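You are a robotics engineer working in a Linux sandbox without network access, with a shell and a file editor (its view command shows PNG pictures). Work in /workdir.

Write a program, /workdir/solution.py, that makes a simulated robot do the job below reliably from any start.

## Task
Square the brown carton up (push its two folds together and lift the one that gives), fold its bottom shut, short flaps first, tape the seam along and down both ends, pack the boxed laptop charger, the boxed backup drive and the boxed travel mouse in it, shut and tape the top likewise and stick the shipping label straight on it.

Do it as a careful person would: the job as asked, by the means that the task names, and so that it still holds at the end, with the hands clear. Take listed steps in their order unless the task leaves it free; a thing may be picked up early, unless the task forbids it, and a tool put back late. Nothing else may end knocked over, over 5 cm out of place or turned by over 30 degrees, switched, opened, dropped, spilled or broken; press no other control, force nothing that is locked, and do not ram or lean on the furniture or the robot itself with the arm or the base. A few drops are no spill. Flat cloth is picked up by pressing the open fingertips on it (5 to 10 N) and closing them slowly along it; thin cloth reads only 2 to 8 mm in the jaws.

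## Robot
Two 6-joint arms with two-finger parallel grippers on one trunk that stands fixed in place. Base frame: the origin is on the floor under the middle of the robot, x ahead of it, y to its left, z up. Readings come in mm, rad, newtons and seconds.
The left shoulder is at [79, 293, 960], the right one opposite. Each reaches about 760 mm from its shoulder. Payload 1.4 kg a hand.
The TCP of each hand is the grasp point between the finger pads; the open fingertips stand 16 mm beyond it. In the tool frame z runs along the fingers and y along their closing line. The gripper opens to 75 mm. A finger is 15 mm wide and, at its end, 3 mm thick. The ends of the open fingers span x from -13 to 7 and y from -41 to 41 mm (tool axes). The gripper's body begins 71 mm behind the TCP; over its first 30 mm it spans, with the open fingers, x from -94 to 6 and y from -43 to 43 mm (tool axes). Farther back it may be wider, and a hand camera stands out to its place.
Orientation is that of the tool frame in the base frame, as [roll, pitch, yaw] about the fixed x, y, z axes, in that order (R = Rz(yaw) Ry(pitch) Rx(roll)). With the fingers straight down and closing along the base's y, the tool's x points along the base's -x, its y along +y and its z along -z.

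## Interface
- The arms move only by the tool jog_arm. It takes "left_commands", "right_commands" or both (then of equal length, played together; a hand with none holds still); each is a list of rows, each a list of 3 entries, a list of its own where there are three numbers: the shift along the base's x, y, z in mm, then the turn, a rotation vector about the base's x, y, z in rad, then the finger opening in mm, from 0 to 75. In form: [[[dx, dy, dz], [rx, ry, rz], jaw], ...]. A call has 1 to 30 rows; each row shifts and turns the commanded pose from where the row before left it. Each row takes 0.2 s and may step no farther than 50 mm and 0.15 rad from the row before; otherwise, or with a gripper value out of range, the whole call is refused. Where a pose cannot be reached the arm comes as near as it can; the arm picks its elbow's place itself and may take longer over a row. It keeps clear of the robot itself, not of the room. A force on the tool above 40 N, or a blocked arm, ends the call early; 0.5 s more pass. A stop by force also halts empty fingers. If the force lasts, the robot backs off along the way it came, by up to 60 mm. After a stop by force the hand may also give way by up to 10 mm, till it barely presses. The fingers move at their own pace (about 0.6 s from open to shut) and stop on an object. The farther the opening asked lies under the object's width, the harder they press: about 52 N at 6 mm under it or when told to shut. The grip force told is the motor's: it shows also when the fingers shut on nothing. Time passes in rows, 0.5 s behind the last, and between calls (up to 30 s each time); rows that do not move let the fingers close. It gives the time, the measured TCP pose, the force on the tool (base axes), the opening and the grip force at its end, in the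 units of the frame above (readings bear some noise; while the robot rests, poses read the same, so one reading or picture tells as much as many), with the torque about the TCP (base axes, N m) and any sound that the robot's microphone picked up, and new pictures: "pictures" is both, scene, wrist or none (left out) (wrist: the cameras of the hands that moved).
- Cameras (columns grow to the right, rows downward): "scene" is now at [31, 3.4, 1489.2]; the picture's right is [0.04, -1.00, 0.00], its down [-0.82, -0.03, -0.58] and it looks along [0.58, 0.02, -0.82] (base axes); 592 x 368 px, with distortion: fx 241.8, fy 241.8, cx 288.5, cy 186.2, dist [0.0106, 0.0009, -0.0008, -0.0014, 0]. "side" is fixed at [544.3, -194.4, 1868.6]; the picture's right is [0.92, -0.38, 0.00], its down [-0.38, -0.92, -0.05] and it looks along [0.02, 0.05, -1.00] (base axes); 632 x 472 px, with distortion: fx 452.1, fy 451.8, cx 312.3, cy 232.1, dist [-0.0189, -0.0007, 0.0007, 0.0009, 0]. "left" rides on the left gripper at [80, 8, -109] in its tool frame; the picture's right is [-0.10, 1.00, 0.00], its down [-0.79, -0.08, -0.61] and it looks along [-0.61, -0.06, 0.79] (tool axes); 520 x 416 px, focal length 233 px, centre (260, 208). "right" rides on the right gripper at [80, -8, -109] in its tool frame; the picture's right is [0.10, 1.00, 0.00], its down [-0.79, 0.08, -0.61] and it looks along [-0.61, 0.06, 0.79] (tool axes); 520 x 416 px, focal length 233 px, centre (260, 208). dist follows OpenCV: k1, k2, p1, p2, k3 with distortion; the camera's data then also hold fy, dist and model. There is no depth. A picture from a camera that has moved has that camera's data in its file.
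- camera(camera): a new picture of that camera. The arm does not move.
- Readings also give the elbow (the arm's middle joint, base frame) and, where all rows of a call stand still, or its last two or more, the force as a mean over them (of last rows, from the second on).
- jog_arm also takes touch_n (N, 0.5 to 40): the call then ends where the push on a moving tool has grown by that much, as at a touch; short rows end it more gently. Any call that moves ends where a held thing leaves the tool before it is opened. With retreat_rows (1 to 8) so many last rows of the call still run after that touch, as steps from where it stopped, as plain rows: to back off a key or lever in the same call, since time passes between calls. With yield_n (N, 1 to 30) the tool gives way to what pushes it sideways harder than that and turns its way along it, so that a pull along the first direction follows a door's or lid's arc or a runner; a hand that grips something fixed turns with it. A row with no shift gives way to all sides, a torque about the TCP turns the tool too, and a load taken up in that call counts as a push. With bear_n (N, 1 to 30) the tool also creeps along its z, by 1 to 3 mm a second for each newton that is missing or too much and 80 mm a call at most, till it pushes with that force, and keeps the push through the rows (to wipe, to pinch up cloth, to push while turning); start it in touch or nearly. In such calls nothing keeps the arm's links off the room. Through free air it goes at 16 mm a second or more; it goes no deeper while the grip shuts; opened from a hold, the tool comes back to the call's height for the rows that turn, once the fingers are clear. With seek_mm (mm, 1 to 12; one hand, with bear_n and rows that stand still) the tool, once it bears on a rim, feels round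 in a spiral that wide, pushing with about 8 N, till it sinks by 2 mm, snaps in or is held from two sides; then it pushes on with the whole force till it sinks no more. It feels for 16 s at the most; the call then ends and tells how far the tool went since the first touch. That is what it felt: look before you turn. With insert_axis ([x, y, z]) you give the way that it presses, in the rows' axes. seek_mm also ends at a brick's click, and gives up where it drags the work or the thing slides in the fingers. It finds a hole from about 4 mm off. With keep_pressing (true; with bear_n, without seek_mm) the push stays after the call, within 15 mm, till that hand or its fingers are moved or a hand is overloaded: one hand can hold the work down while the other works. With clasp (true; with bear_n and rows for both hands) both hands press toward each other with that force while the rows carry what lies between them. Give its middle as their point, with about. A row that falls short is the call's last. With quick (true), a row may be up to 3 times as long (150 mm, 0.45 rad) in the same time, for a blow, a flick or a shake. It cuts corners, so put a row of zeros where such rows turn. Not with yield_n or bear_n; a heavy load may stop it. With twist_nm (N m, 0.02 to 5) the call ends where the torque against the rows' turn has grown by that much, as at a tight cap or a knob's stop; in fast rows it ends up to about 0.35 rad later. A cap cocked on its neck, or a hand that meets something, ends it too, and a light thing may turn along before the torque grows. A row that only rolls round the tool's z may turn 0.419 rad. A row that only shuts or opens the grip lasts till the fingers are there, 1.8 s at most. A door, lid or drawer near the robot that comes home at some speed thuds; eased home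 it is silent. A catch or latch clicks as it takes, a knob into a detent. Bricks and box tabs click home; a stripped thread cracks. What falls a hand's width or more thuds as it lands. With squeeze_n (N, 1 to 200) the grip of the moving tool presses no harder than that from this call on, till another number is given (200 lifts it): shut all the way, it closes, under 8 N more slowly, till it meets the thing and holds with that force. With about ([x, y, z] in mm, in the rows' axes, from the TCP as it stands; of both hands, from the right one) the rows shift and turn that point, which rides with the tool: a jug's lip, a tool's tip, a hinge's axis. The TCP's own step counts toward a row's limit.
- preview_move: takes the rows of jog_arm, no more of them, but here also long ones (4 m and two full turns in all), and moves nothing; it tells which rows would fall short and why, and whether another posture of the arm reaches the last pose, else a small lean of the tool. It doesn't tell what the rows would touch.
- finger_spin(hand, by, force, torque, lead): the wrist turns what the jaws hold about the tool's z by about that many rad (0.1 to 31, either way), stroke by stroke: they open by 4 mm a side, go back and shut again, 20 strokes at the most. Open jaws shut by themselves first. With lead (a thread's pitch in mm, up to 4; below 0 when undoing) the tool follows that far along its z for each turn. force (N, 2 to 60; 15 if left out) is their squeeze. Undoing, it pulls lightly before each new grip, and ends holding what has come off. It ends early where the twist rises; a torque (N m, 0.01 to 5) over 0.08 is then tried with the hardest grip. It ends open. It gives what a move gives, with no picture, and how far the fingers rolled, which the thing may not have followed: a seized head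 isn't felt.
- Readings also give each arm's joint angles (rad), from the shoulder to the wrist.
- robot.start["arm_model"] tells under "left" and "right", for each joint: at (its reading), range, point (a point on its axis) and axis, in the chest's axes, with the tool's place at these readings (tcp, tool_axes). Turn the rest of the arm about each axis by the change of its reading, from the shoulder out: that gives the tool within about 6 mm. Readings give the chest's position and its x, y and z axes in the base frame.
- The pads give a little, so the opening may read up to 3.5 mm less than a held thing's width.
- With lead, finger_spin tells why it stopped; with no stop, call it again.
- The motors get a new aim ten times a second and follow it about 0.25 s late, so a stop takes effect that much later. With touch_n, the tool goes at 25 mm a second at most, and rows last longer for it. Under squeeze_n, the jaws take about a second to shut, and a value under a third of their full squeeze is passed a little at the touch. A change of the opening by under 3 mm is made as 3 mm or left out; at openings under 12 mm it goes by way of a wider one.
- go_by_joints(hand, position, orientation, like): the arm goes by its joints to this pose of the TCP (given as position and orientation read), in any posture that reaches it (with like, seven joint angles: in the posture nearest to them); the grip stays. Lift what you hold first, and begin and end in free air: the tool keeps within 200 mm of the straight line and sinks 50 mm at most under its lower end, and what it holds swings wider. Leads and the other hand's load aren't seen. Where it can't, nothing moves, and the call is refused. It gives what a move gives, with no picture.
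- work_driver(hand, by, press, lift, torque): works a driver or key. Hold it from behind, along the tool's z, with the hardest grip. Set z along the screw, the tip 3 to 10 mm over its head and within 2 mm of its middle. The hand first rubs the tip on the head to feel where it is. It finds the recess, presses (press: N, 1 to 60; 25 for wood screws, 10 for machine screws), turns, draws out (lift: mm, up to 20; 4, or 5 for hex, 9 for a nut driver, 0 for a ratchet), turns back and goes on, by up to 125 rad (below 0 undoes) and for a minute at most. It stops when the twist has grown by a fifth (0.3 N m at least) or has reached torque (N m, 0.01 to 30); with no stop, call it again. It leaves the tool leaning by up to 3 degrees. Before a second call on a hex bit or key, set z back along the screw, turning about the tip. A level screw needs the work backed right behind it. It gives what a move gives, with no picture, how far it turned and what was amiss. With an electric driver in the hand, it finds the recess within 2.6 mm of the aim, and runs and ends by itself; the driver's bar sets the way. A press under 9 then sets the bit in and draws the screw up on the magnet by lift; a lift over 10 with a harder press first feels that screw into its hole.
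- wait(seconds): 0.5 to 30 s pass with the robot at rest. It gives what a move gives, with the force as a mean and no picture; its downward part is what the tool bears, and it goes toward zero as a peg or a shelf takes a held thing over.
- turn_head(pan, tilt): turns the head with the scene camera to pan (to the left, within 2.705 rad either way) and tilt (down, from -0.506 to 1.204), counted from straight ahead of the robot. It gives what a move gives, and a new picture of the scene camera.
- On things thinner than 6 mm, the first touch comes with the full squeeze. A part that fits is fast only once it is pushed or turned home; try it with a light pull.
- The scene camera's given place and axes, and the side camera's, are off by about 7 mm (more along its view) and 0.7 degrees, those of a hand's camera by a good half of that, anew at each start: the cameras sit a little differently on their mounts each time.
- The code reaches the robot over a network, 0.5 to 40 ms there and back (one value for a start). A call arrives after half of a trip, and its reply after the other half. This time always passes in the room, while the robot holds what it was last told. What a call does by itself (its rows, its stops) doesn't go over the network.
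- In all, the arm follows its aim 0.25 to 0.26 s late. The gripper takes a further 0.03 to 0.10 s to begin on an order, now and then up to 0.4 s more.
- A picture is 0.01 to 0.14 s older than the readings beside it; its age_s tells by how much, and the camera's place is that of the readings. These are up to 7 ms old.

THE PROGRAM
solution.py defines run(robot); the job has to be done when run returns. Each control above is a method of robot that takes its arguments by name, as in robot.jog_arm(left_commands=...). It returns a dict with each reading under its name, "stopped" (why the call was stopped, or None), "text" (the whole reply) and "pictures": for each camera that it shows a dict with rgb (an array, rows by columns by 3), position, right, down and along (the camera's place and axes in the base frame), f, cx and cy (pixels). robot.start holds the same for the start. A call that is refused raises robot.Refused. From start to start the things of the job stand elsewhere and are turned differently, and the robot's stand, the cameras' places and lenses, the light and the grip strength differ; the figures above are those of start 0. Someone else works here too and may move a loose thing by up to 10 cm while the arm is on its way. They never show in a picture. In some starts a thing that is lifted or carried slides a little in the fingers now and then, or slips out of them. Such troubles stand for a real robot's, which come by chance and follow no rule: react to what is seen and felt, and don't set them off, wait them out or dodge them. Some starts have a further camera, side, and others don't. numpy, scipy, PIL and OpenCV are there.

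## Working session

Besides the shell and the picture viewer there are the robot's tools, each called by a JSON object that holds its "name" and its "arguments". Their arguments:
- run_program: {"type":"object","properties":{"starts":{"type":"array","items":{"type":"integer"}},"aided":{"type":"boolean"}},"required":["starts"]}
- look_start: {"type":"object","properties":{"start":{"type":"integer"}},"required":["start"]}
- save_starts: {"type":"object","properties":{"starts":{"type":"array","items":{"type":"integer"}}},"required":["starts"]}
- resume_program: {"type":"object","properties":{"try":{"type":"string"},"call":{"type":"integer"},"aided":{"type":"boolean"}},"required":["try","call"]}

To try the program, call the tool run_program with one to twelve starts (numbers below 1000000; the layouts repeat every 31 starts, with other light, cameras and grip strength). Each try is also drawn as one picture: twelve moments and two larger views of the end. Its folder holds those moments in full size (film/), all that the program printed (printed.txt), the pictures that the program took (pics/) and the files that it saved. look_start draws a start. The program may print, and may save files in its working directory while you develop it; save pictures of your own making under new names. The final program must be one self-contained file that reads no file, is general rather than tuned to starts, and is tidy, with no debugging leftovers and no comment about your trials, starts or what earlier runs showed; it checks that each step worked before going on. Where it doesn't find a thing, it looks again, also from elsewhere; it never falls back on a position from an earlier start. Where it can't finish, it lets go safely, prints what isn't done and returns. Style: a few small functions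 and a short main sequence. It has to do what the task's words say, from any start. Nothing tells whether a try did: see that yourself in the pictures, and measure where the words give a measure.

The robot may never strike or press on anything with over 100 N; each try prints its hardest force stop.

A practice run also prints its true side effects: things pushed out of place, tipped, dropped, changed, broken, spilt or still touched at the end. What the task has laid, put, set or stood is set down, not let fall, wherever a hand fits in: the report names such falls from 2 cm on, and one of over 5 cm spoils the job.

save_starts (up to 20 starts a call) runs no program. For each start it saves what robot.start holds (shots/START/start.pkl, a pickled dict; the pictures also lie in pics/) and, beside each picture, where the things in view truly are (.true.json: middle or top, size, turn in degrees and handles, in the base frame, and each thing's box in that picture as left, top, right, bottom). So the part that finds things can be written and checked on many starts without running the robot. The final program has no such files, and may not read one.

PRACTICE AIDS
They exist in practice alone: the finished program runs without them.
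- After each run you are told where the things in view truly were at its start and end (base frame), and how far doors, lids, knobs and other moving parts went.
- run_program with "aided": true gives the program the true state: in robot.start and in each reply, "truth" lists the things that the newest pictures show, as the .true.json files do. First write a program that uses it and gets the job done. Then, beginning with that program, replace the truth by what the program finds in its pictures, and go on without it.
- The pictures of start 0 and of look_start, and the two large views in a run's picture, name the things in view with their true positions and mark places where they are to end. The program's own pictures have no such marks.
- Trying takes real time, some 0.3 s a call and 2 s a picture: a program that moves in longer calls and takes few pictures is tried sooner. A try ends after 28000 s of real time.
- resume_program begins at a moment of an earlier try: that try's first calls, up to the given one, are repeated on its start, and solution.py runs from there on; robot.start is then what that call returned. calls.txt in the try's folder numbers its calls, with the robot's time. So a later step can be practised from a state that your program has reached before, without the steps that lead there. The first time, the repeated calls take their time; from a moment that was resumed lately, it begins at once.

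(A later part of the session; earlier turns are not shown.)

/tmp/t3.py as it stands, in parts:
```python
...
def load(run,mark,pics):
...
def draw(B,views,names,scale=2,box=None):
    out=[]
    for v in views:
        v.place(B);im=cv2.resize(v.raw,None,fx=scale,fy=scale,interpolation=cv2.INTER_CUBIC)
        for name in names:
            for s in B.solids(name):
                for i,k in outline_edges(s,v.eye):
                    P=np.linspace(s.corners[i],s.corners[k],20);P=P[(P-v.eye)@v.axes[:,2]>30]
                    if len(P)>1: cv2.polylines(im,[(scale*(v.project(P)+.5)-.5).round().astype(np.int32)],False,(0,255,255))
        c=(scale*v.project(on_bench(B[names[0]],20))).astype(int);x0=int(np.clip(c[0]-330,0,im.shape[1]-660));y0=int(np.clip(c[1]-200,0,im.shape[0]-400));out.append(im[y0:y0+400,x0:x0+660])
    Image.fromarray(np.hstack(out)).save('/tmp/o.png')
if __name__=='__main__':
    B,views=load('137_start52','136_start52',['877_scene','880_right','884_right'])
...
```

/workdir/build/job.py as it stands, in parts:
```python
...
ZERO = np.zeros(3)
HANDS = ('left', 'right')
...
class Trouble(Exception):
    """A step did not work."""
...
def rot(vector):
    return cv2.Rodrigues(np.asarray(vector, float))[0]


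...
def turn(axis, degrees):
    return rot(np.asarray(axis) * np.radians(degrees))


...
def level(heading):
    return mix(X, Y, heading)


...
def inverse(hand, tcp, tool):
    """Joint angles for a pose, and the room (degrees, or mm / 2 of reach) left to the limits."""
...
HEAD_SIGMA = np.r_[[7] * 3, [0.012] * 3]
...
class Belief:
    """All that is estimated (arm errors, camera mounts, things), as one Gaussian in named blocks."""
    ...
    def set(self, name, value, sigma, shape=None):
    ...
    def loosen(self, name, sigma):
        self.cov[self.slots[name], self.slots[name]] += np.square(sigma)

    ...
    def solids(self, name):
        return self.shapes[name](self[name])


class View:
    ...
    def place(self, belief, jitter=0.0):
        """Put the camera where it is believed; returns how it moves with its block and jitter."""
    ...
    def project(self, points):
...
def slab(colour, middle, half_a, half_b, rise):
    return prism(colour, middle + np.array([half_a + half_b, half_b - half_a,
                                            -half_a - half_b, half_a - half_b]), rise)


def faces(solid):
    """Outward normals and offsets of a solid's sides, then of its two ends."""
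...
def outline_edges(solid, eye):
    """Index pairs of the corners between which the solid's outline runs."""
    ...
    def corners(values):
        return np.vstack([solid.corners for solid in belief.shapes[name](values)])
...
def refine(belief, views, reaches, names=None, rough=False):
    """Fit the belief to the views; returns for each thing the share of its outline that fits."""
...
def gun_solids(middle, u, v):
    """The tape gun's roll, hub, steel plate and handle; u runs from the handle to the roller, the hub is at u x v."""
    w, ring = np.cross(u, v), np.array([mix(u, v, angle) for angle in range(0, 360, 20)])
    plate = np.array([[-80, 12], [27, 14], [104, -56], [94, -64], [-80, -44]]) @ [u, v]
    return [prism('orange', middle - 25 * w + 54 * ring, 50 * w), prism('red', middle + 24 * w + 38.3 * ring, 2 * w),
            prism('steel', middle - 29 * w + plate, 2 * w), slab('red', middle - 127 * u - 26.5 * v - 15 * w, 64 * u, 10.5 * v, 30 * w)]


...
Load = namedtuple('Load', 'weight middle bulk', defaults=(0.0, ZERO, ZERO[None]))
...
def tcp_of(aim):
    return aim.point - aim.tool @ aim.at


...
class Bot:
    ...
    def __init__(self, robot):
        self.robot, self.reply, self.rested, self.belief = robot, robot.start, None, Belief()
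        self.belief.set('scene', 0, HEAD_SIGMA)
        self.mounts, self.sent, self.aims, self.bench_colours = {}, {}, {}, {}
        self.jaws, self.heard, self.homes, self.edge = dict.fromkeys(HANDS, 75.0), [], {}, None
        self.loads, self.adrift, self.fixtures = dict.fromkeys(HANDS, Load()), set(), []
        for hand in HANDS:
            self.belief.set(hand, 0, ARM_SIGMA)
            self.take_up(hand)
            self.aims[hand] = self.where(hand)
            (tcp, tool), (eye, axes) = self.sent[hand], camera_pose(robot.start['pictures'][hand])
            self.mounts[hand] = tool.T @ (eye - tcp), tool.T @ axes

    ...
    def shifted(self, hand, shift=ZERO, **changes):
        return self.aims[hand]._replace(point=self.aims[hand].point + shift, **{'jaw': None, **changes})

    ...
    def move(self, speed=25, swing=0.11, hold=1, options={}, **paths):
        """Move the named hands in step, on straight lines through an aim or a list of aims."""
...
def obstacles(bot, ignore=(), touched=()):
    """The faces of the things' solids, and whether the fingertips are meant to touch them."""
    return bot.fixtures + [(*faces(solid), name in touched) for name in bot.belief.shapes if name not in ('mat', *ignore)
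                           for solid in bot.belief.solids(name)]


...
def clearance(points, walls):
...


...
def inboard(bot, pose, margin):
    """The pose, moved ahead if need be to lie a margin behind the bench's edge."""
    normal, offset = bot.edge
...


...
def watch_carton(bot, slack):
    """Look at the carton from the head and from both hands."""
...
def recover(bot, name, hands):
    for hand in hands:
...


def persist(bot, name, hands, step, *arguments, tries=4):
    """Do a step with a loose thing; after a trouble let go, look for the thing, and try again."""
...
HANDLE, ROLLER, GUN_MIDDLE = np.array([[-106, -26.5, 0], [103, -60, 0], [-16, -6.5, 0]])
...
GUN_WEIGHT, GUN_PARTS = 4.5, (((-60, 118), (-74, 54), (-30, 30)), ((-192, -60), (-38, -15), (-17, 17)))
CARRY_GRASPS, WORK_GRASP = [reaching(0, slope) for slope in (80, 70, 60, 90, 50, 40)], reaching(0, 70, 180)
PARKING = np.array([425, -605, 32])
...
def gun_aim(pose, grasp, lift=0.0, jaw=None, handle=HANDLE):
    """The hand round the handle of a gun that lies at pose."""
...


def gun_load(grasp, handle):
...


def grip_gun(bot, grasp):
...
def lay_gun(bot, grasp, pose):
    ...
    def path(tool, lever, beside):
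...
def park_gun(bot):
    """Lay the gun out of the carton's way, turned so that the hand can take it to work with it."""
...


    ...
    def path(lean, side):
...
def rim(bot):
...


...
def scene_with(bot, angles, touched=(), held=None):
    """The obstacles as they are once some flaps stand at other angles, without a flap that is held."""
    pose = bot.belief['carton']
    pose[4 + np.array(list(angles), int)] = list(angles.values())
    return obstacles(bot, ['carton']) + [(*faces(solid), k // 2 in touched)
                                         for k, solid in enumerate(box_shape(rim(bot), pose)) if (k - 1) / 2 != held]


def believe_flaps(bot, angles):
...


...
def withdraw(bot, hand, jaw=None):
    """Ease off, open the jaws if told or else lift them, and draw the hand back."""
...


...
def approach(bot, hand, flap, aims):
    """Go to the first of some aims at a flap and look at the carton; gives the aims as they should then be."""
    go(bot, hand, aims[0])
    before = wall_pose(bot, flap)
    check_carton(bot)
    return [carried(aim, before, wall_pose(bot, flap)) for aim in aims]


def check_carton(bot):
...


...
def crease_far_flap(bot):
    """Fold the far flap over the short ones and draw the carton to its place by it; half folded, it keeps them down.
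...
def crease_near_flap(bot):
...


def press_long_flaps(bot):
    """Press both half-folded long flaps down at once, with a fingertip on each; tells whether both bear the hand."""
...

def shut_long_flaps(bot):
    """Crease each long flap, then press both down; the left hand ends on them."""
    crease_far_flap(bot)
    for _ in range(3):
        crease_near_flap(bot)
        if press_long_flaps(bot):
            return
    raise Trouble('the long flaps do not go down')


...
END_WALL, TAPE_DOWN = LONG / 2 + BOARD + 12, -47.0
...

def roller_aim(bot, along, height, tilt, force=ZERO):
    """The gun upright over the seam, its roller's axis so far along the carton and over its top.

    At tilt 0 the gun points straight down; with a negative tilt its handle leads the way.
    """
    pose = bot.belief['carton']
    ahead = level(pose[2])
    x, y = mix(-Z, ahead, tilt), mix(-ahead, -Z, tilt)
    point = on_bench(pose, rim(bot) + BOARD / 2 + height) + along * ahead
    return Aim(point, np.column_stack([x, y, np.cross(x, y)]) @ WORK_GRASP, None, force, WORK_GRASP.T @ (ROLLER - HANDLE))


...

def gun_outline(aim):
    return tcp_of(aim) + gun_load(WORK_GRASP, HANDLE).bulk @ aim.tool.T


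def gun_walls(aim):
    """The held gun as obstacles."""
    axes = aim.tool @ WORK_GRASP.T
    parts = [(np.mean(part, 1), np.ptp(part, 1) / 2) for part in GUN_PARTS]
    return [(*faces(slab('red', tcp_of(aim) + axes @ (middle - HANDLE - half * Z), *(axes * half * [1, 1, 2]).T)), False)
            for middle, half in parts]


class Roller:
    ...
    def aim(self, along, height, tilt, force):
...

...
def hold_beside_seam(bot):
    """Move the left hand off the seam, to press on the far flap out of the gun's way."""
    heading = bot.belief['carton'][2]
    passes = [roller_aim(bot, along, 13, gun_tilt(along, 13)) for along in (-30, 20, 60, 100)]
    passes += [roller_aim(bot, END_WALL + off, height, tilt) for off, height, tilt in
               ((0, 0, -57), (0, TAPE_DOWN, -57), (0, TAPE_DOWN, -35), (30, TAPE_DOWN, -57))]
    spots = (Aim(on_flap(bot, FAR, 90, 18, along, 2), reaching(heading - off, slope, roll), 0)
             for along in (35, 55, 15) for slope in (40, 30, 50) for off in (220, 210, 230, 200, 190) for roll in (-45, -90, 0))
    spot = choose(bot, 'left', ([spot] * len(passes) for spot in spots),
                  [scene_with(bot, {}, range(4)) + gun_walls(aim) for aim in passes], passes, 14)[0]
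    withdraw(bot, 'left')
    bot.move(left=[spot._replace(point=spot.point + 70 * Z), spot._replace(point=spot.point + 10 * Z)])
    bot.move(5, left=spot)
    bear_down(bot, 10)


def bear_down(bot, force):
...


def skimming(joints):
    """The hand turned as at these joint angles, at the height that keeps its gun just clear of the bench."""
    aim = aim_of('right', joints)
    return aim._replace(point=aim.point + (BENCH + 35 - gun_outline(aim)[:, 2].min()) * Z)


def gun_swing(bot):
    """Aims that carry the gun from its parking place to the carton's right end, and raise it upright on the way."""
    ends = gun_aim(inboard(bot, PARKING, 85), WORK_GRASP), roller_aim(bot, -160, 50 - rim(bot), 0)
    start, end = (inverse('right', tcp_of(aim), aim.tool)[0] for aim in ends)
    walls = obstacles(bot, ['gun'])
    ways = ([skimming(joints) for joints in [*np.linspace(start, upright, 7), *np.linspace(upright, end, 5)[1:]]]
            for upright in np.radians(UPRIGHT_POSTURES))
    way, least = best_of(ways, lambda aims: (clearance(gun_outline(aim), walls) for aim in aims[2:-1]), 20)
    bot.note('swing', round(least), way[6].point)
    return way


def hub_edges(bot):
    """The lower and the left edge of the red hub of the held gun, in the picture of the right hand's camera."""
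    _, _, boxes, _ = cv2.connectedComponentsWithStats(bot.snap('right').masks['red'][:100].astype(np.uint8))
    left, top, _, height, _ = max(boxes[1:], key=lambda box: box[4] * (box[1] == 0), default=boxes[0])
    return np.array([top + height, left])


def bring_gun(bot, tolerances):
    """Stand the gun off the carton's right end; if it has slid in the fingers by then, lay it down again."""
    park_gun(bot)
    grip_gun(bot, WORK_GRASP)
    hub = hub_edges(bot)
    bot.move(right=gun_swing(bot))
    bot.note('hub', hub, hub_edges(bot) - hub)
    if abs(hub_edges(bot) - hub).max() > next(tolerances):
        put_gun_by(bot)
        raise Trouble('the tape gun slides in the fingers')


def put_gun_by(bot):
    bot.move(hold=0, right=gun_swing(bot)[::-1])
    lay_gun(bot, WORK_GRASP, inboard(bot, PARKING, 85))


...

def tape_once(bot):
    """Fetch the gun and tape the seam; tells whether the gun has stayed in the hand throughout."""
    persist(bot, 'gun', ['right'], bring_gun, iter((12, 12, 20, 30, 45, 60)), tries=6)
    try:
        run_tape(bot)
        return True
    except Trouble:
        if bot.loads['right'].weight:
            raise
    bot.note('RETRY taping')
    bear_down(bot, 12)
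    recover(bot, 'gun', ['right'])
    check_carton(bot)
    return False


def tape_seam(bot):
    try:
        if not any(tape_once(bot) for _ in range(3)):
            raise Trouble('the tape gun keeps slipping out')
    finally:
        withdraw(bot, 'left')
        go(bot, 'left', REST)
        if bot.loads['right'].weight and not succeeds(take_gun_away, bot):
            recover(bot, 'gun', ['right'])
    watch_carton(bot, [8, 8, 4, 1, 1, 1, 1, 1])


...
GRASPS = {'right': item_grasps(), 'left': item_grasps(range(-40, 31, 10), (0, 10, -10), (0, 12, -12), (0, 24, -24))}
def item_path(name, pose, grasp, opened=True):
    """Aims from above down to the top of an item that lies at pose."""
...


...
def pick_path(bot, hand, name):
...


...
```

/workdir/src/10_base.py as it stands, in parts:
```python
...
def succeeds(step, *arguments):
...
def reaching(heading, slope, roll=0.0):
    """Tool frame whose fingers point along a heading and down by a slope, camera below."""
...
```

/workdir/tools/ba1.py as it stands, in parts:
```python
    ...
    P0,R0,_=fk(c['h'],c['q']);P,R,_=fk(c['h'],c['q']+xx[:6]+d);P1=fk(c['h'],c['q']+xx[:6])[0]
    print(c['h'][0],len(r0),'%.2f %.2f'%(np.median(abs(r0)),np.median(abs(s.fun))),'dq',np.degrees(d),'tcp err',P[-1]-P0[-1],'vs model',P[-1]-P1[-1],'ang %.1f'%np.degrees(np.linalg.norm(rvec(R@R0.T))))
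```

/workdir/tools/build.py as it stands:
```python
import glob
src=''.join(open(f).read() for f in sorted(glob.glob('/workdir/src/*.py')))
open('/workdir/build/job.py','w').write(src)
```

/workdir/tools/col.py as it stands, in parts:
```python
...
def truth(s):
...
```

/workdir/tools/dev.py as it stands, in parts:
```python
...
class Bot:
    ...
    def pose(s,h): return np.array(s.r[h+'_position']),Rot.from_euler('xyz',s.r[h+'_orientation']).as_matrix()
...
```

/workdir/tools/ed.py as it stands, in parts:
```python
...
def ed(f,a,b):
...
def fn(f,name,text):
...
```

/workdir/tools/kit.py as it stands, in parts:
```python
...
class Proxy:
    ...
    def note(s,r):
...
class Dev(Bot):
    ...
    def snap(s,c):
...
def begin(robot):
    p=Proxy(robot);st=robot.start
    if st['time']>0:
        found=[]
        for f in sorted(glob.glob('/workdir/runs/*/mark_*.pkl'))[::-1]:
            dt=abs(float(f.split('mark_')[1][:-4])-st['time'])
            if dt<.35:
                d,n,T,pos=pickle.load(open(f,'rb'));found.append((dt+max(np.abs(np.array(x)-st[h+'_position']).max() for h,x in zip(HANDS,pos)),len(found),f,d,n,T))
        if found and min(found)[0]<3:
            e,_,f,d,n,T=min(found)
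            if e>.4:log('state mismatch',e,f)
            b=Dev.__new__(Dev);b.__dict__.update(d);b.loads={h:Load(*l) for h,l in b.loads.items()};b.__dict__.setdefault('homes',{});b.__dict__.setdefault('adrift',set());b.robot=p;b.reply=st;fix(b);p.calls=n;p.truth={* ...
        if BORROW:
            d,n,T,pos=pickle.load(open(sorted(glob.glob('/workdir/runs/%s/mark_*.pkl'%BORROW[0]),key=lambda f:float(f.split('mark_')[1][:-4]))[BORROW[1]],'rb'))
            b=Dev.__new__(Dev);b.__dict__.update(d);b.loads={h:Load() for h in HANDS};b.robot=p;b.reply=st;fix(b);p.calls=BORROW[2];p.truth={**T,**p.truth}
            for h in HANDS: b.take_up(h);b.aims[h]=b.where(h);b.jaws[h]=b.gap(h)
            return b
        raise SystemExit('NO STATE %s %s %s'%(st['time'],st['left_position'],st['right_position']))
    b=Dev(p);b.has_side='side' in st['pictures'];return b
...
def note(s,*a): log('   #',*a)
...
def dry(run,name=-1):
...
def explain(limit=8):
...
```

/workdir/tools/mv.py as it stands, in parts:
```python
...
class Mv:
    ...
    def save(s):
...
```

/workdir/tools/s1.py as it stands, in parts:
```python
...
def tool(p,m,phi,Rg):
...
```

```bash
cd /workdir; cat > /tmp/t4.py <<'EOF'
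import sys; sys.path.insert(0,'/tmp')
from t3 import *
def held_shape(slip):
    axes = turn(Y, slip[2])
    return gun_solids(slip[0] * X + slip[1] * Z - axes @ HANDLE, *axes.T[:2])
def pairs(run):
    P=sorted(os.path.basename(f)[:-4] for f in glob.glob('/workdir/runs/%s/pics/*.png'%run))
    return [(P[k-2],P[k]) for k in range(2,len(P)) if all(p.endswith('right') for p in P[k-2:k+1]) and int(P[k].split('_')[0])-int(P[k-1].split('_')[0])==1]
def mounts(mark):
    f=sorted(glob.glob('/workdir/runs/%s/mark_*.pkl'%mark),key=lambda f:float(f.split('mark_')[1][:-4]))[-1];return pickle.load(open(f,'rb'))[0]['mounts']['right']
def fit(run,mark,pair,show=False):
    B,views=load(run,mark,pair);m=mounts(mark);seat=Belief();seat.set('right',0,[5,5,5,.02,.02,.02]);seat.set('gun',0,[8,.5,.3],held_shape)
    out=[];ims=[]
    for v in views:
        v.joints=None;v.told=(WORK_GRASP@(m[0]+B['right'][9:12]),WORK_GRASP@rot(B['right'][12:])@m[1])
        s=job._r(seat,[v],(30,20,12,7,4,4))['gun'];out.append((s,seat['gun'],seat['right']*[1,1,1,57,57,57],np.sqrt(np.diag(seat.cov))[seat.slots['gun']]))
        if show:
            v.place(seat);im=v.raw.copy()
            for so in seat.solids('gun'):
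                for i,k in outline_edges(so,v.eye):
                    P=np.linspace(so.corners[i],so.corners[k],20);P=P[(P-v.eye)@v.axes[:,2]>30]
                    if len(P)>1: cv2.polylines(im,[v.project(P).round().astype(np.int32)],False,(0,255,255))
            ims.append(im[:260,:400])
        seat.loosen('gun',[10,2,8])
    print(run,pair[0],'%.2f %.2f'%(out[0][0],out[1][0]),out[0][1],'slip',out[1][1]-out[0][1],'cam',out[1][2],out[1][3])
    return ims
import kit
job._r=kit._refine
if __name__=='__main__':
    rows=[]
    for run in ['156_start68']+['155_start%d'%k for k in range(68,78)]:
        for k,p in enumerate(pairs(run)):
            ims=fit(run,run.replace('156','155'),p,True)
            if k==0 and run[-2:] in('68','69','72') and run[:3]=='155': rows.append(np.hstack(ims))
    Image.fromarray(cv2.resize(np.vstack(rows),None,fx=1.4,fy=1.4)).save('/tmp/o.png')
EOF
python3 /tmp/t4.py
```

```text
156_start68 368_right 0.40 0.31 [-2.   0.  -0.1] slip [0.  0.6 7. ] cam [ 0.6 -0.8 -1.1  0.4  1.1 -0.2] [4.3 1.4 0.6]
155_start68 358_right 0.43 0.23 [-3.1  0.  -0.2] slip [-1.1 -0.5  6.2] cam [ 1.1 -1.3 -0.5  0.8  1.9 -0. ] [4.3 1.4 0.7]
155_start69 346_right 0.24 0.21 [1.6 0.  0. ] slip [0.5 2.7 1.4] cam [-0.7 -2.2 -2.6  1.1 -0.3 -0.4] [4.3 1.5 0.7]
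155_start69 784_right 0.31 0.28 [4.7 0.  0.1] slip [-0.5  0.1  0.1] cam [-1.9 -1.8 -2.6  0.9 -1.5 -0.2] [4.3 1.4 0.6]
155_start70 334_right 0.31 0.24 [-3.3  0.  -0.1] slip [-0.8  1.   1.7] cam [ 1.1 -1.1 -2.1  0.5  1.1  0.2] [4.3 1.3 0.5]
155_start71 360_right 0.32 0.39 [-0.9  0.  -0. ] slip [-0.6  0.1  1.3] cam [ 0.3 -1.8  0.2  0.7  0.5  0.1] [4.3 1.2 0.5]
155_start71 795_right 0.28 0.41 [1.1 0.  0. ] slip [0.  0.7 1.1] cam [-0.5 -0.6 -0.2  0.2 -0.2  0.1] [4.3 1.2 0.6]
155_start72 356_right 0.23 0.38 [-2.9  0.  -0.1] slip [0.2 1.1 0.4] cam [ 1.1 -1.4 -1.6  0.7  1.6  0.3] [4.4 1.2 0.6]
155_start72 789_right 0.27 0.43 [-2.6 -0.  -0.1] slip [-0.2  0.7  0.7] cam [ 1.  -3.5  0.6  1.7  2.   0.2] [4.3 1.2 0.6]
155_start73 376_right 0.40 0.34 [-2.  -0.  -0.1] slip [-0.1  1.3  1.8] cam [ 0.4 -1.9  0.4  0.8  1.2  0.2] [4.3 1.3 0.6]
155_start73 822_right 0.36 0.33 [ 0.4 -0.  -0. ] slip [0.  0.3 0.8] cam [-0.3 -1.2  1.4  0.3  0.2 -0.4] [4.3 1.3 0.6]
155_start74 347_right 0.34 0.37 [-4.2  0.  -0.2] slip [-2.4 -0.   2.9] cam [ 1.6 -0.2 -2.5 -0.1  2.5  0.2] [4.3 1.3 0.6]
155_start74 779_right 0.35 0.34 [-3.3  0.  -0.1] slip [-1.4  0.3  2.9] cam [ 1.2 -0.  -3.4 -0.3  1.3  0.1] [4.3 1.3 0.6]
155_start76 332_right 0.35 0.29 [-1.1 -0.  -0.1] slip [0.2 1.  1.6] cam [ 0.3  0.1 -0.2 -0.2  0.8 -0.1] [4.3 1.3 0.6]
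155_start76 761_right 0.33 0.33 [-1.   0.  -0.1] slip [-0.1  0.9  2.2] cam [ 0.3 -0.7 -1.9  0.4  1.1  0.1] [4.3 1.3 0.6]
155_start77 385_right 0.23 0.31 [-1.8  0.  -0.2] slip [-4.  -0.4  3.4] cam [ 0.8  1.8 -2.3 -1.   2.2 -0.2] [4.3 1.3 0.5]
```

View /tmp/o.png

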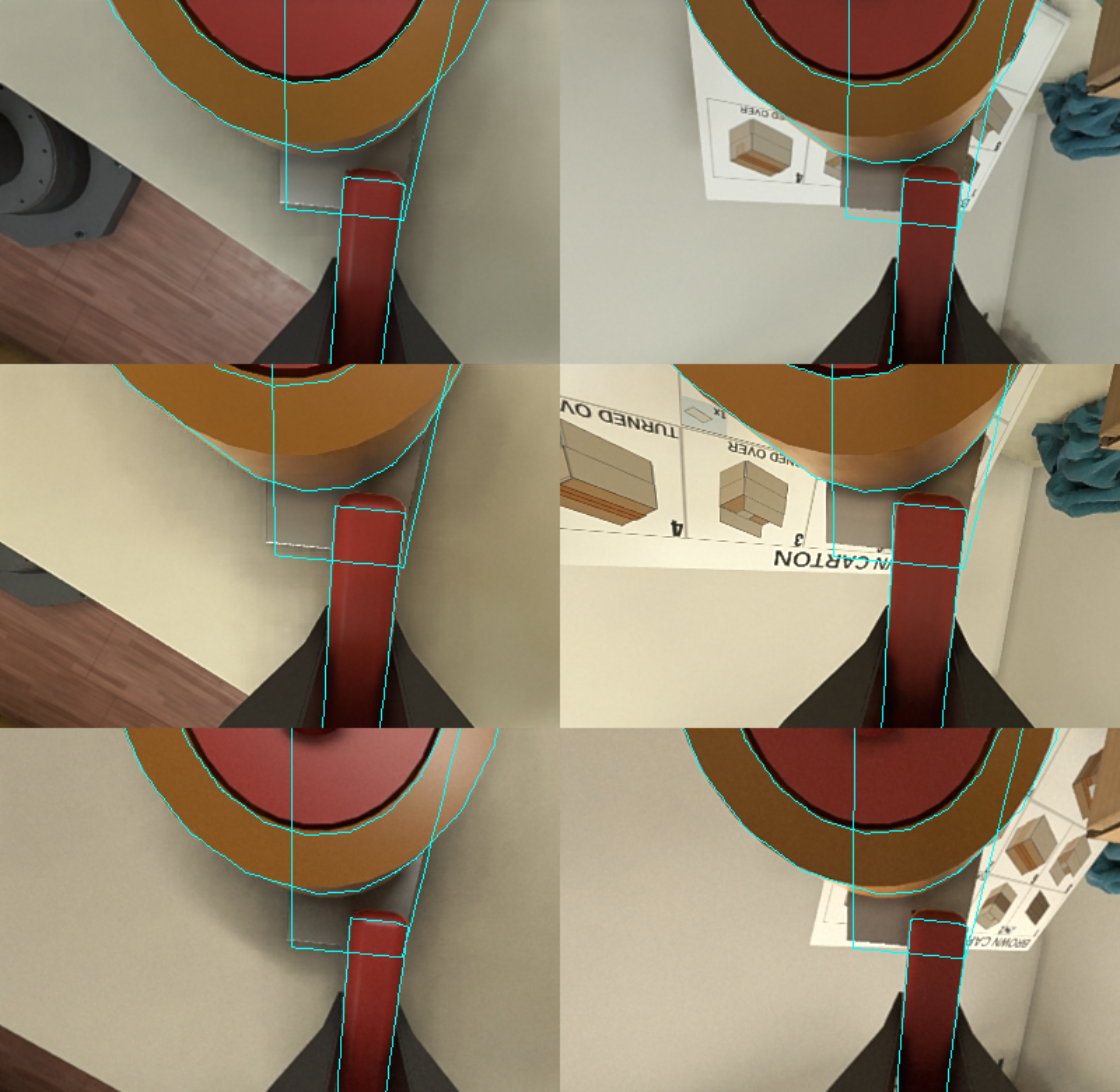

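```bash
cd /workdir; cp -r src backup/src_w23a; python3 - <<'EOF'
import sys; sys.path.insert(0,'tools')
from ed import *
ed('66_tape','''def roller_aim(bot, along, height, tilt, force=ZERO):''','''def held_shape(slip):
    """The roll and the hub of a gun that has slid along the jaws and pivoted between them, about the grasp point."""
    axes = turn(Y, slip[1])
    return gun_solids(slip[0] * X - axes @ HANDLE, *axes.T[:2])[:2]


def seat_of(bot):
    """The hand's axes and its grasp point in the axes of the gun, as that now sits in the jaws."""
    slide, pivot = bot.seat['gun']
    return turn(Y, -pivot) @ WORK_GRASP, HANDLE - slide * turn(Y, -pivot) @ X


def check_seat(bot):
    """Fit the gun's place in the jaws to a picture from its hand; tells whether the picture shows it there."""
    view, before = bot.snap('right'), deepcopy(bot.seat)
    view.joints, view.told = None, [WORK_GRASP @ part for part in bot.mounts['right']]
    fit = refine(bot.seat, [view], (30, 20, 12, 7, 4, 4))['gun']
    bot.note('seat', round(fit, 2), bot.seat['gun'], bot.robot.truth.get('red tape gun', {}).get('tilt'))
    if fit < 0.15:
        bot.seat = before
    bot.seat.loosen('gun', [10, 8])
    bot.loads['right'] = gun_load(*seat_of(bot))
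    return bot.seat is not before


def roller_aim(bot, along, height, tilt, force=ZERO):''')
ed('66_tape','''    pose = bot.belief['carton']
    ahead = level(pose[2])
    x, y''','''    pose, (grasp, handle) = bot.belief['carton'], seat_of(bot)
    ahead = level(pose[2])
    x, y''')
ed('66_tape','''np.cross(x, y)]) @ WORK_GRASP, None, force, WORK_GRASP.T @ (ROLLER - HANDLE))''','''np.cross(x, y)]) @ grasp, None, force, (ROLLER - handle) @ grasp)''')
fn('66_tape','gun_outline','''def gun_outline(bot, aim):
    return tcp_of(aim) + bot.loads['right'].bulk @ aim.tool.T
''')
fn('66_tape','gun_walls','''def gun_walls(bot, aim):
    """The held gun as obstacles."""
    grasp, handle = seat_of(bot)
    axes, parts = aim.tool @ grasp.T, [(np.mean(part, 1), np.ptp(part, 1) / 2) for part in GUN_PARTS]
    return [(*faces(slab('red', tcp_of(aim) + axes @ (middle - handle - half * Z), *(axes * half * [1, 1, 2]).T)), False)
            for middle, half in parts]
''')
ed('66_tape','gun_walls(aim) for aim','gun_walls(bot, aim) for aim')
ed('66_tape','def skimming(joints):','def skimming(bot, joints):')
ed('66_tape','gun_outline(aim)[:, 2]','gun_outline(bot, aim)[:, 2]')
ed('66_tape','[skimming(joints) for','[skimming(bot, joints) for')
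ed('66_tape','clearance(gun_outline(aim), walls)','clearance(gun_outline(bot, aim), walls)')
ed('66_tape','gun_aim(inboard(bot, PARKING, 85), WORK_GRASP), roller_aim','gun_aim(inboard(bot, PARKING, 85), seat_of(bot)[0]), roller_aim')
fn('66_tape','hub_edges','')
fn('66_tape','bring_gun','''def bring_gun(bot, tolerances):
    """Stand the gun off the carton's right end; if it has slid far in the fingers by then, lay it down again."""
    park_gun(bot)
    grip_gun(bot, WORK_GRASP)
    bot.seat = Belief()
    bot.seat.set('right', 0, HEAD_SIGMA)
    bot.seat.set('gun', 0, [2, 0.3], held_shape)
    check_seat(bot)
    bot.move(right=gun_swing(bot))
    if not check_seat(bot) or abs(bot.seat['gun']).max() > next(tolerances):
        put_gun_by(bot)
        raise Trouble('the tape gun slides in the fingers')
''')
ed('66_tape','lay_gun(bot, WORK_GRASP, inboard(bot, PARKING, 85))','lay_gun(bot, seat_of(bot)[0], inboard(bot, PARKING, 85))')
ed('66_tape','iter((12, 12, 20, 30, 45, 60))','iter((10, 10, 13, 16, 20, 25))')
ed('66_tape','''    check_carton(bot)
    roller.shift = ZERO''','''    check_carton(bot)
    check_seat(bot)
    roller.shift = ZERO''')
ed('40_arms',"self.loads, self.adrift, self.fixtures = dict.fromkeys(HANDS, Load()), set(), []","self.loads, self.adrift, self.fixtures, self.seat = dict.fromkeys(HANDS, Load()), set(), [], None")
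EOF
cat tools/ed.py; python3 tools/build.py; cat > /tmp/t5.py <<'EOF'
import sys; sys.path.insert(0,'/workdir/tools')
from kit import *
for k in (4,9):
  b=dry('155_start73',k);print(b.belief['carton'],job.rim(b))
  for slip in ([0,-10],[0,0],[0,7],[0,12],[0,20],[-15,5],[15,5]):
    b.seat=Belief();b.seat.set('gun',slip,[1,1]);r=[]
    for al,h,t in [(-END_WALL-28,TAPE_DOWN,18),(-END_WALL,TAPE_DOWN,18),(-END_WALL,8,10),(-97,13,10),(-30,13,3),(30,13,-17),(100,13,-57),(END_WALL+5,-4,-57),(END_WALL,TAPE_DOWN,-57),(END_WALL,TAPE_DOWN,-35),(END_WALL+30,TAPE_DOWN,-57),(0,75,-10),(-150,70,-5)]:
        a=roller_aim(b,al,h,t);r.append(round(inverse('right',tcp_of(a),a.tool)[1]))
    print(slip,r)
EOF
python3 /tmp/t5.py
```

```text
"ed('45_plan', old, new): exact replacement;  fn('45_plan', name, text): replace a top-level function"
import re
def ed(f,a,b):
    p='/workdir/src/%s.py'%f;s=open(p).read();assert s.count(a)==1,(f,s.count(a),a[:60]);open(p,'w').write(s.replace(a,b))
def fn(f,name,text):
    p='/workdir/src/%s.py'%f;s=open(p).read();m=re.search(r'^def %s\(.*?(?=\n\n\n|\n*\Z)'%name,s,re.S|re.M);assert m,name
    s=s[:m.start()]+text.strip('\n')+s[m.end():];open(p,'w').write(re.sub(r'\n{4,}','\n\n\n',s))
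[ 463.3 -170.7  131.1    0.4   90.    90.    90.    90. ] 167.0
[0, -10] [25, 26, 30, 31, 42, 52, 36, 37, 31, 33, 35, 57, 34]
[0, 0] [13, 24, 21, 28, 45, 63, 38, 34, 35, 43, 31, 52, 14]
[0, 7] [-3, 9, 6, 13, 43, 63, 32, 29, 30, 51, 26, 39, 1]
[0, 12] [-13, -2, -4, 3, 33, 55, 29, 26, 27, 50, 24, 29, -8]
[0, 20] [-29, -17, -19, -13, 17, 43, 26, 24, 24, 48, 22, 14, -22]
[-15, 5] [7, 19, 16, 23, 48, 65, 35, 32, 32, 45, 29, 49, 10]
[15, 5] [-4, 7, 5, 11, 41, 63, 32, 29, 30, 51, 26, 36, -1]
[ 466.6 -165.9  131.3    0.    79.7   92.    -4.2   -7.2] 94.5
[0, -10] [25, 27, 30, 32, 42, 37, 28, 30, 17, 23, 20, 56, 36]
[0, 0] [27, 29, 34, 35, 46, 47, 36, 34, 35, 32, 31, 63, 39]
[0, 7] [12, 24, 27, 34, 49, 54, 33, 30, 30, 39, 27, 62, 26]
[0, 12] [2, 14, 17, 24, 52, 60, 30, 27, 27, 45, 24, 54, 17]
[0, 20] [-13, -1, 2, 9, 42, 60, 26, 24, 25, 48, 23, 41, 4]
[-15, 5] [21, 31, 36, 38, 48, 49, 36, 32, 33, 34, 29, 65, 35]
[15, 5] [11, 24, 26, 33, 48, 55, 33, 29, 30, 40, 27, 62, 25]
```

```bash
cd /workdir; python3 - <<'EOF'
import sys; sys.path.insert(0,'tools')
from ed import *
ed('60_gun','reaching(0, 70, 180)','reaching(0, 73, 180)')
fn('66_tape','tape_once','''def tape_once(bot):
    """Fetch the gun, tape the seam, and clear both hands away; tells whether the tape is on."""
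    persist(bot, 'gun', ['right'], bring_gun, iter((10, 10, 13, 16, 20, 25)), tries=6)
    taped = succeeds(run_tape, bot)
    if not taped and bot.loads['right'].weight:
        bear_down(bot, 15)
        succeeds(partial(bot.move, 10, right=bot.shifted('right', 130 * Z, force=ZERO)))
    withdraw(bot, 'left')
    go(bot, 'left', REST)
    if not (bot.loads['right'].weight and succeeds(take_gun_away, bot)):
        recover(bot, 'gun', ['right'])
    return taped
''')
fn('66_tape','tape_seam','''def tape_seam(bot):
    for _ in range(4):
        if tape_once(bot):
            return watch_carton(bot, [8, 8, 4, 1, 1, 1, 1, 1])
        bot.note('RETRY taping')
        believe_flaps(bot, {NEAR: 68, FAR: 68})
        watch_carton(bot, [15, 15, 6, 1, 1, 1, 20, 20])
        press_until_shut(bot)
    raise Trouble('the tape does not go on')
''')
fn('64_flaps','shut_long_flaps','''def press_until_shut(bot):
    for _ in range(3):
        if press_long_flaps(bot):
            return
        crease_near_flap(bot)
    raise Trouble('the long flaps do not go down')


def shut_long_flaps(bot):
    """Crease each long flap, then press both down; the left hand ends on them."""
    crease_far_flap(bot)
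    crease_near_flap(bot)
    press_until_shut(bot)
''')
EOF
grep -n -A6 "^def succeeds" src/10_base.py; tail -22 runs/155_start77/log.txt | cut -c1-200
```

```text
33:def succeeds(step, *arguments):
34-    try:
35-        step(*arguments)
36-    except Trouble:
37-        return False
38-    return True
39-
go:952 750 r [ 651 -318  929] e [-6  1 -2] [ 0  1 -1] F [-3  1  0] g75 
go:952 755 r [ 440 -298 1342] e [0 2 5] [-1 -1  1] F [ 0 -1  1] g75 
   # pin gun 0.16 0.19 [ 835.2 -336.5  114.5] 1
   # ease right 25 (0, 55, 0)
go:952 762 r [ 342 -502  961] e [ 3 -3  2] [-1  0  0] F [0 0 1] g75 
go:952 768 r [ 438 -298 1335] e [-1  2 -3] [-1  1  0] F [0 0 2] g75 
   # pin gun 0.17 0.18 [ 830.9 -338.2  116.4] 1
   # ease right 25 (42, 55, 0)
go:952 774 r [ 378 -265  957] e [ 2 -1 -1] [ 0  0 -1] F [-1  0 -1] g75 
go:952 778 r [ 440 -300 1334] e [ 0 -1 -4] [-1  1  0] F [ 0  0 -1] g75 
   # pin gun 0.17 0.17 [ 830.4 -338.7  116.7] 1
   # ease right -19 (43, 35, 0)
   # pin gun 0.17 0.17 [ 830.4 -338.7  116.7] 1
   # ease right 25 (-26, 55, 0)
go:952 791 r [ 174 -540  960] e [ 0 -3  1] [-1  0 -1] F [ 0 -1  1] g75 
go:952 797 r [ 439 -299 1333] e [-1  0 -4] [-1  1  0] F [ 0  0 -1] g75 
   # pin gun 0.21 0.17 [ 834.9 -337.5   94.3] 0
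withdraw:1691 803 l [ 436 -136  928] e [ 2  0 -1] [0 0 0] F [-1  2  1] g43 
withdraw:1692 804 l [ 411 -109  979] e [ 2  0 -5] [0 0 0] F [ 2 -1  0] g43 
go:952 809 l [ 437  303 1329] e [-2  3 -9] [0 2 1] F [1 0 1] g43 
FAILED Trouble('the gun is not to be found') [('steps', 147), ('tape_seam', 2094), ('<genexpr>', 2094), ('tape_once', 2078), ('persist', 1185), ('recover', 1175)]
   >  [ 402 -218  861] yaw -49.0 tilt 90  bbf=51.6 fbf=51.6 rbf=87.1 
```

```bash
cd /workdir; cat src/70_pack.py; tail -30 runs/155_start70/log.txt | cut -c1-160
```

```text
# ---------------------------------------------------------------- packing

PACKING = {'charger': (1, 0), 'drive': (-1, 0), 'mouse': (-1, ITEMS['drive'][3])}
ROW, ITEM_SQUEEZE, OVER_FLAPS = 28.0, 18, 240.0
Grasp = namedtuple('Grasp', 'axes at')
Grasp.__doc__ = "The tool frame in an item's axes, and the middle of the item's top in the tool frame."


def item_grasps(pitches=(0,), tilts=(0,), twists=(0,), offsets=(0,)):
    """Grasps across an item's width, the straightest first."""
    ways = sorted(product(pitches, tilts, twists, offsets), key=lambda way: np.abs(way) @ [1, 5, 3, 2])
    return [Grasp(axes, offset * axes[0]) for pitch, tilt, twist, offset in ways for side in (1, -1)
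            for axes in [turn(Z, twist) @ turn(X, tilt) @ frame(-Z, side * X) @ turn(Y, pitch)]]


GRASPS = {'right': item_grasps(), 'left': item_grasps(range(-40, 31, 10), (0, 10, -10), (0, 12, -12), (0, 24, -24))}


def item_path(name, pose, grasp, opened=True):
    """Aims from above down to the top of an item that lies at pose."""
    top, tool = on_bench(pose, ITEMS[name][3] + 3), turn(Z, pose[2]) @ grasp.axes
    jaw = min(75, ITEMS[name][2] + 16 + 30 * np.sqrt(1 - grasp.axes[1, 1] ** 2)) if opened else None
    return [Aim(top + up * Z - back * tool[:, 2], tool, jaw, at=grasp.at) for up, back in ((30, 45), (20, 12), (0, 0))]


def item_bulk(name):
    """Points on an item's sides, about the middle of its top."""
    _, length, width, height = ITEMS[name]
    return np.array(list(product(np.linspace(-length, length, 5) / 2, (-width / 2, width / 2), (0, -height))))


def pick_path(bot, hand, name):
    return choose(bot, hand, (item_path(name, bot.belief[name], grasp) for grasp in GRASPS[hand]),
                  [obstacles(bot, [name])], enough=14, needed=5 if hand == 'right' else -3)


def pick_item(bot, hand, name):
    """Go over an item, look whether it is still there, and lift it; gives the grasp once the fingers have straightened it."""
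    go(bot, other_hand(hand), REST)
    hover = pick_path(bot, hand, name)[0]
    grasp = Grasp(turn(Z, -bot.belief[name][2]) @ hover.tool, hover.at)
    go(bot, hand, hover)
    confirm(bot, name, hand)
    aims = item_path(name, bot.belief[name], grasp, False)
    bot.move(10, hold=0, **{hand: aims[1]})
    bot.arrive(hand, aims[2])
    if not -5 < bot.grip(hand, 0, ITEM_SQUEEZE) - ITEMS[name][2] < 8:
        raise Trouble(f'the {name} is not in the fingers')
    bot.belief.drop(name)
    bot.loads[hand] = Load(1.5, grasp.at, item_bulk(name) @ grasp.axes + grasp.at)
    bot.move(15, **{hand: aims[1::-1]})
    return Grasp(frame(-Z, X) @ rot(np.arcsin(grasp.axes[2, 0]) * Y), grasp.at * [1, 0, 1])


def put_item(bot, hand, name, aims):
    """Lower an item along some aims till it is down, let it go, and come back the same way."""
    go(bot, hand, aims[0])
    with suppress(Trouble):
        bot.move(15, hold=0, **{hand: aims[:-2]})
        lead = bot.arrive(hand, aims[-2])
        bot.move(6, hold=2, **{hand: aims[-1]._replace(point=aims[-1].point + lead)})
    bot.show('put ' + name)
    bot.grip(hand, ITEMS[name][2] + 5)
    bot.loads[hand], height = Load(), bot.where(hand, aims[0].at).point[2]
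    bot.move(18, **{hand: [aim for aim in aims[-2:0:-1] if aim.point[2] > height] + aims[:1]})


def hand_over(bot, name):
    """Set an item down with the left hand where the right one can take it."""
    grasp, walls = pick_item(bot, 'left', name), obstacles(bot)

    def room(spot):
        outline = on_bench(spot, ITEMS[name][3]) + item_bulk(name) @ turn(Z, spot[2]).T
        yield min((outline @ bot.edge[0] - bot.edge[1]).min(), clearance(outline, walls))
        for hand, grasps in (('left', [grasp]), ('right', GRASPS['right'])):
            yield max(min(ease(hand, aim, 75, walls) for aim in item_path(name, spot, g)[::2]) for g in grasps)
    spots = sorted(product(range(300, 501, 20), range(-40, 161, 20), range(0, 360, 15)),
                   key=lambda spot: np.linalg.norm(np.subtract(spot, (340, 60, 140))))
    spot, least = best_of(spots, room, 18)
    bot.note('spot', spot, least)
    put_item(bot, 'left', name, item_path(name, spot, grasp, False))
    bot.belief.set(name, spot, [5, 5, 4], partial(item_shape, name))


def stow_path(bot, name):
    """Aims from over the flaps down to an item's place in the carton; the hand's body stays near the middle."""
    (origin, u, v), (row, under) = placed(bot.belief['carton']), PACKING[name]
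    heights = [*np.linspace(OVER_FLAPS, 85 + under / 2, 7), 2 * BOARD + under + ITEMS[name][3] + 11]
    return [Aim(origin - 4 * u + np.interp(height, [105, 180], [row * ROW, 0]) * v + height * Z,
                turn(u, np.interp(height, [105, OVER_FLAPS], [row * 15, -16])) @ frame(-Z, u), at=ZERO)
            for height in heights]


def pack(bot, name):
    if not succeeds(pick_path, bot, 'right', name):
        hand_over(bot, name)
    pick_item(bot, 'right', name)
    go(bot, 'right', stow_path(bot, name)[0])
    glance(bot, ['scene', 'right'], 'carton', [4, 4, 2, 1, 3, 3, 3, 3])
    if bot.gap('right') < ITEMS[name][2] - 5:
        raise Trouble(f'the {name} has slipped from the fingers')
    put_item(bot, 'right', name, stow_path(bot, name))


def pack_all(bot):
    for name in PACKING:
        persist(bot, name, HANDS, pack, name)
    watch_carton(bot, [8, 8, 4, 1, 4, 4, 4, 4])
go:952 879 r [ 440 -302 1337] e [ 0 -2 -1] [0 0 0] F [0 0 0] g75 
   # ease left 25 (-64, 55, 0)
go:952 884 l [341 150 958] e [2 2 0] [0 0 1] F [-1  1  0] g75 
go:952 889 l [ 442  300 1333] e [ 2  0 -4] [ 1  1 -1] F [1 0 0] g75 
   # pin charger 0.78 0.77 [401.2  21.9  60.1] 0
   # ease right 1 (0, 90, -60)
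go:952 890 r [ 440 -302 1337] e [ 0 -2 -1] [0 0 0] F [0 0 0] g75 
   # ease left 14 (0, 90, -60)
go:951 895 l [404  22 899] e [ 1 -3  3] [-1 -1 -1] F [-1  1  0] g75 
go:952 896 l [399  21 855] e [-2 -1  3] [0 0 0] F [ 0 -1  1] g71 
   # confirm charger 0.86 [401.2  21.9  60.1] [400.  20.  60.]
   # fit confirm charger 0.77 [400.9  21.6  60.1] 
pick_item:2217 899 l [399  22 811] e [-2  0  2] [0 1 0] F [0 0 0] g71 
arrive:717 901 l [401  20 781] e [ 0 -2  4] [0 0 0] F [0 1 0] g71 
arrive:720 902 l [401  21 777] e [ 0 -2  3] [0 0 0] F [0 0 1] g71 
pick_item:2219 906 l [401  22 775] e [ 0 -1  1] [0 0 0] F [1 0 3] g54 
pick_item:2223 908 l [400  24 848] e [-1  2 -4] [0 0 0] F [ 0  0 -2] g54 
   # spot (400, 20, 240) 9.467216269878577
go:952 910 l [400  23 849] e [ 0  3 -3] [0 0 0] F [ 1  0 -3] g54 
put_item:2231 910 l [400  23 849] e [ 0  3 -3] [0 0 0] F [ 1  0 -3] g54 
arrive:717 913 l [401  22 813] e [1 2 4] [0 0 0] F [ 0  0 -1] g54 
arrive:720 914 l [401  21 809] e [1 2 3] [0 0 0] F [ 0 -1 -2] g54 
put_item:2233 916 l [400  20 776] e [1 2 2] [0 0 0] F [-1  0 -1] g54 
   > put charger [ 514 -118  787] yaw -48.0 tilt 90  bbf=90.2 fbf=90.2 ftf=-7.2 lbf=89.9 lw=89.9 rbf=89.9 
put_item:2235 917 l [401  19 776] e [2 1 3] [0 0 0] F [-1  1  0] g60 
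put_item:2237 919 l [399  20 851] e [-1  0 -1] [0 0 0] F [ 0  0 -1] g60 
go:952 923 l [ 438  300 1334] e [-1  0 -3] [0 1 0] F [0 0 1] g60 
   # ease right 3 (0, 90, -60)
FAILED NoRoom('the right hand finds no room') [('steps', 147), ('pack_all', 2279), ('persist', 1186), ('pack', 2269), ('pick_item', 2212), ('pick_path', 2205)]
   >  [ 514 -118  787] yaw -48.0 tilt 90   
```

```bash
cd /workdir; python3 tools/build.py; cat > /tmp/t6.py <<'EOF'
import sys; sys.path.insert(0,'/workdir/tools')
from kit import *
b=dry('155_start70',6);print(b.edge,b.belief['right'][6:9],{n:b.belief[n] for n in b.belief.shapes})
explain(15)
b.belief.set('charger',[401,22,60],[1,1,1],partial(item_shape,'charger'))
job.pick_path(b,'right','charger')
print([2*inverse('right',tcp_of(a)-b.belief['right'][6:9],a.tool)[1] for g in GRASPS['right'] for a in item_path('charger',b.belief['charger'],g)])
EOF
python3 /tmp/t6.py; grep -h "# spot" runs/14[0-9]*/log.txt runs/155*/log.txt | cut -c1-50 | sort | uniq -c | sort -k1 -n | tail -40; python3 tools/mont.py /tmp/o.png 2 1.4 runs/155_start70/film/00_0s.png $(ls runs/155_start70/film/11*)
```

```text
(array([ 1., -0.,  0.]), np.float64(334.9124765690483)) [-8.1 -1.7  0.5] {'mat': array([ 549.9, -130.4,    0.2]), 'feeder': array([671.2,  68.5, -83.3]), 'charger': array([415.9, 115.7, 109.9]), 'drive': array([538.4,  37.5, 152.3]), 'mouse': array([455.3, 249.7, 102.7]), 'gun': array([ 425., -605.,   32.]), 'carton': array([ 460.8, -170.6,  133.1])}
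   pick_path right (0, 90, -60) ['0:7 room[ 45  65  33  81  90 -15]']
[np.float64(-86.30295053157789), np.float64(-86.30295053157789), np.float64(-86.30295053157789), np.float64(0.786124036887486), np.float64(10.07169828287897), np.float64(14.695643461620136)]
      1    # spot (300, 60, 105) 18
      1    # spot (340, 60, 90) 18
      1    # spot (360, 40, 90) 18
      1    # spot (360, 60, 180) 18
      1    # spot (360, 80, 165) 18
      1    # spot (380, 40, 255) 15.00287183649084
      1    # spot (400, 20, 240) 11.985447066794165
      1    # spot (400, 60, 120) 10.5523114478803
      1    # spot (400, 60, 135) 18
      1    # spot (400, 80, 120) 11.057334133571715
      1    # spot (400, 80, 120) 12.723654554040252
      1    # spot (400, 80, 120) 12.75730584677575
      1    # spot (400, 80, 120) 15.273413884974843
      1    # spot (400, 80, 120) 15.643983965810577
      1    # spot (400, 80, 120) 16.82228458076156
      2    # spot (360, 40, 240) 18
      2    # spot (360, 60, 90) 15.249884306107447
      2    # spot (400, 80, 120) 16.054288268667165
      3    # spot (340, 60, 135) 18
      3    # spot (380, 100, 120) 18
      3    # spot (380, 60, 120) 18
      4    # spot (380, 80, 120) 18
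      5    # spot (360, 60, 120) 18
      5    # spot (400, 20, 240) 9.467216269878577
      6    # spot (360, 60, 135) 18
     13    # spot (400, 80, 120) 18
```

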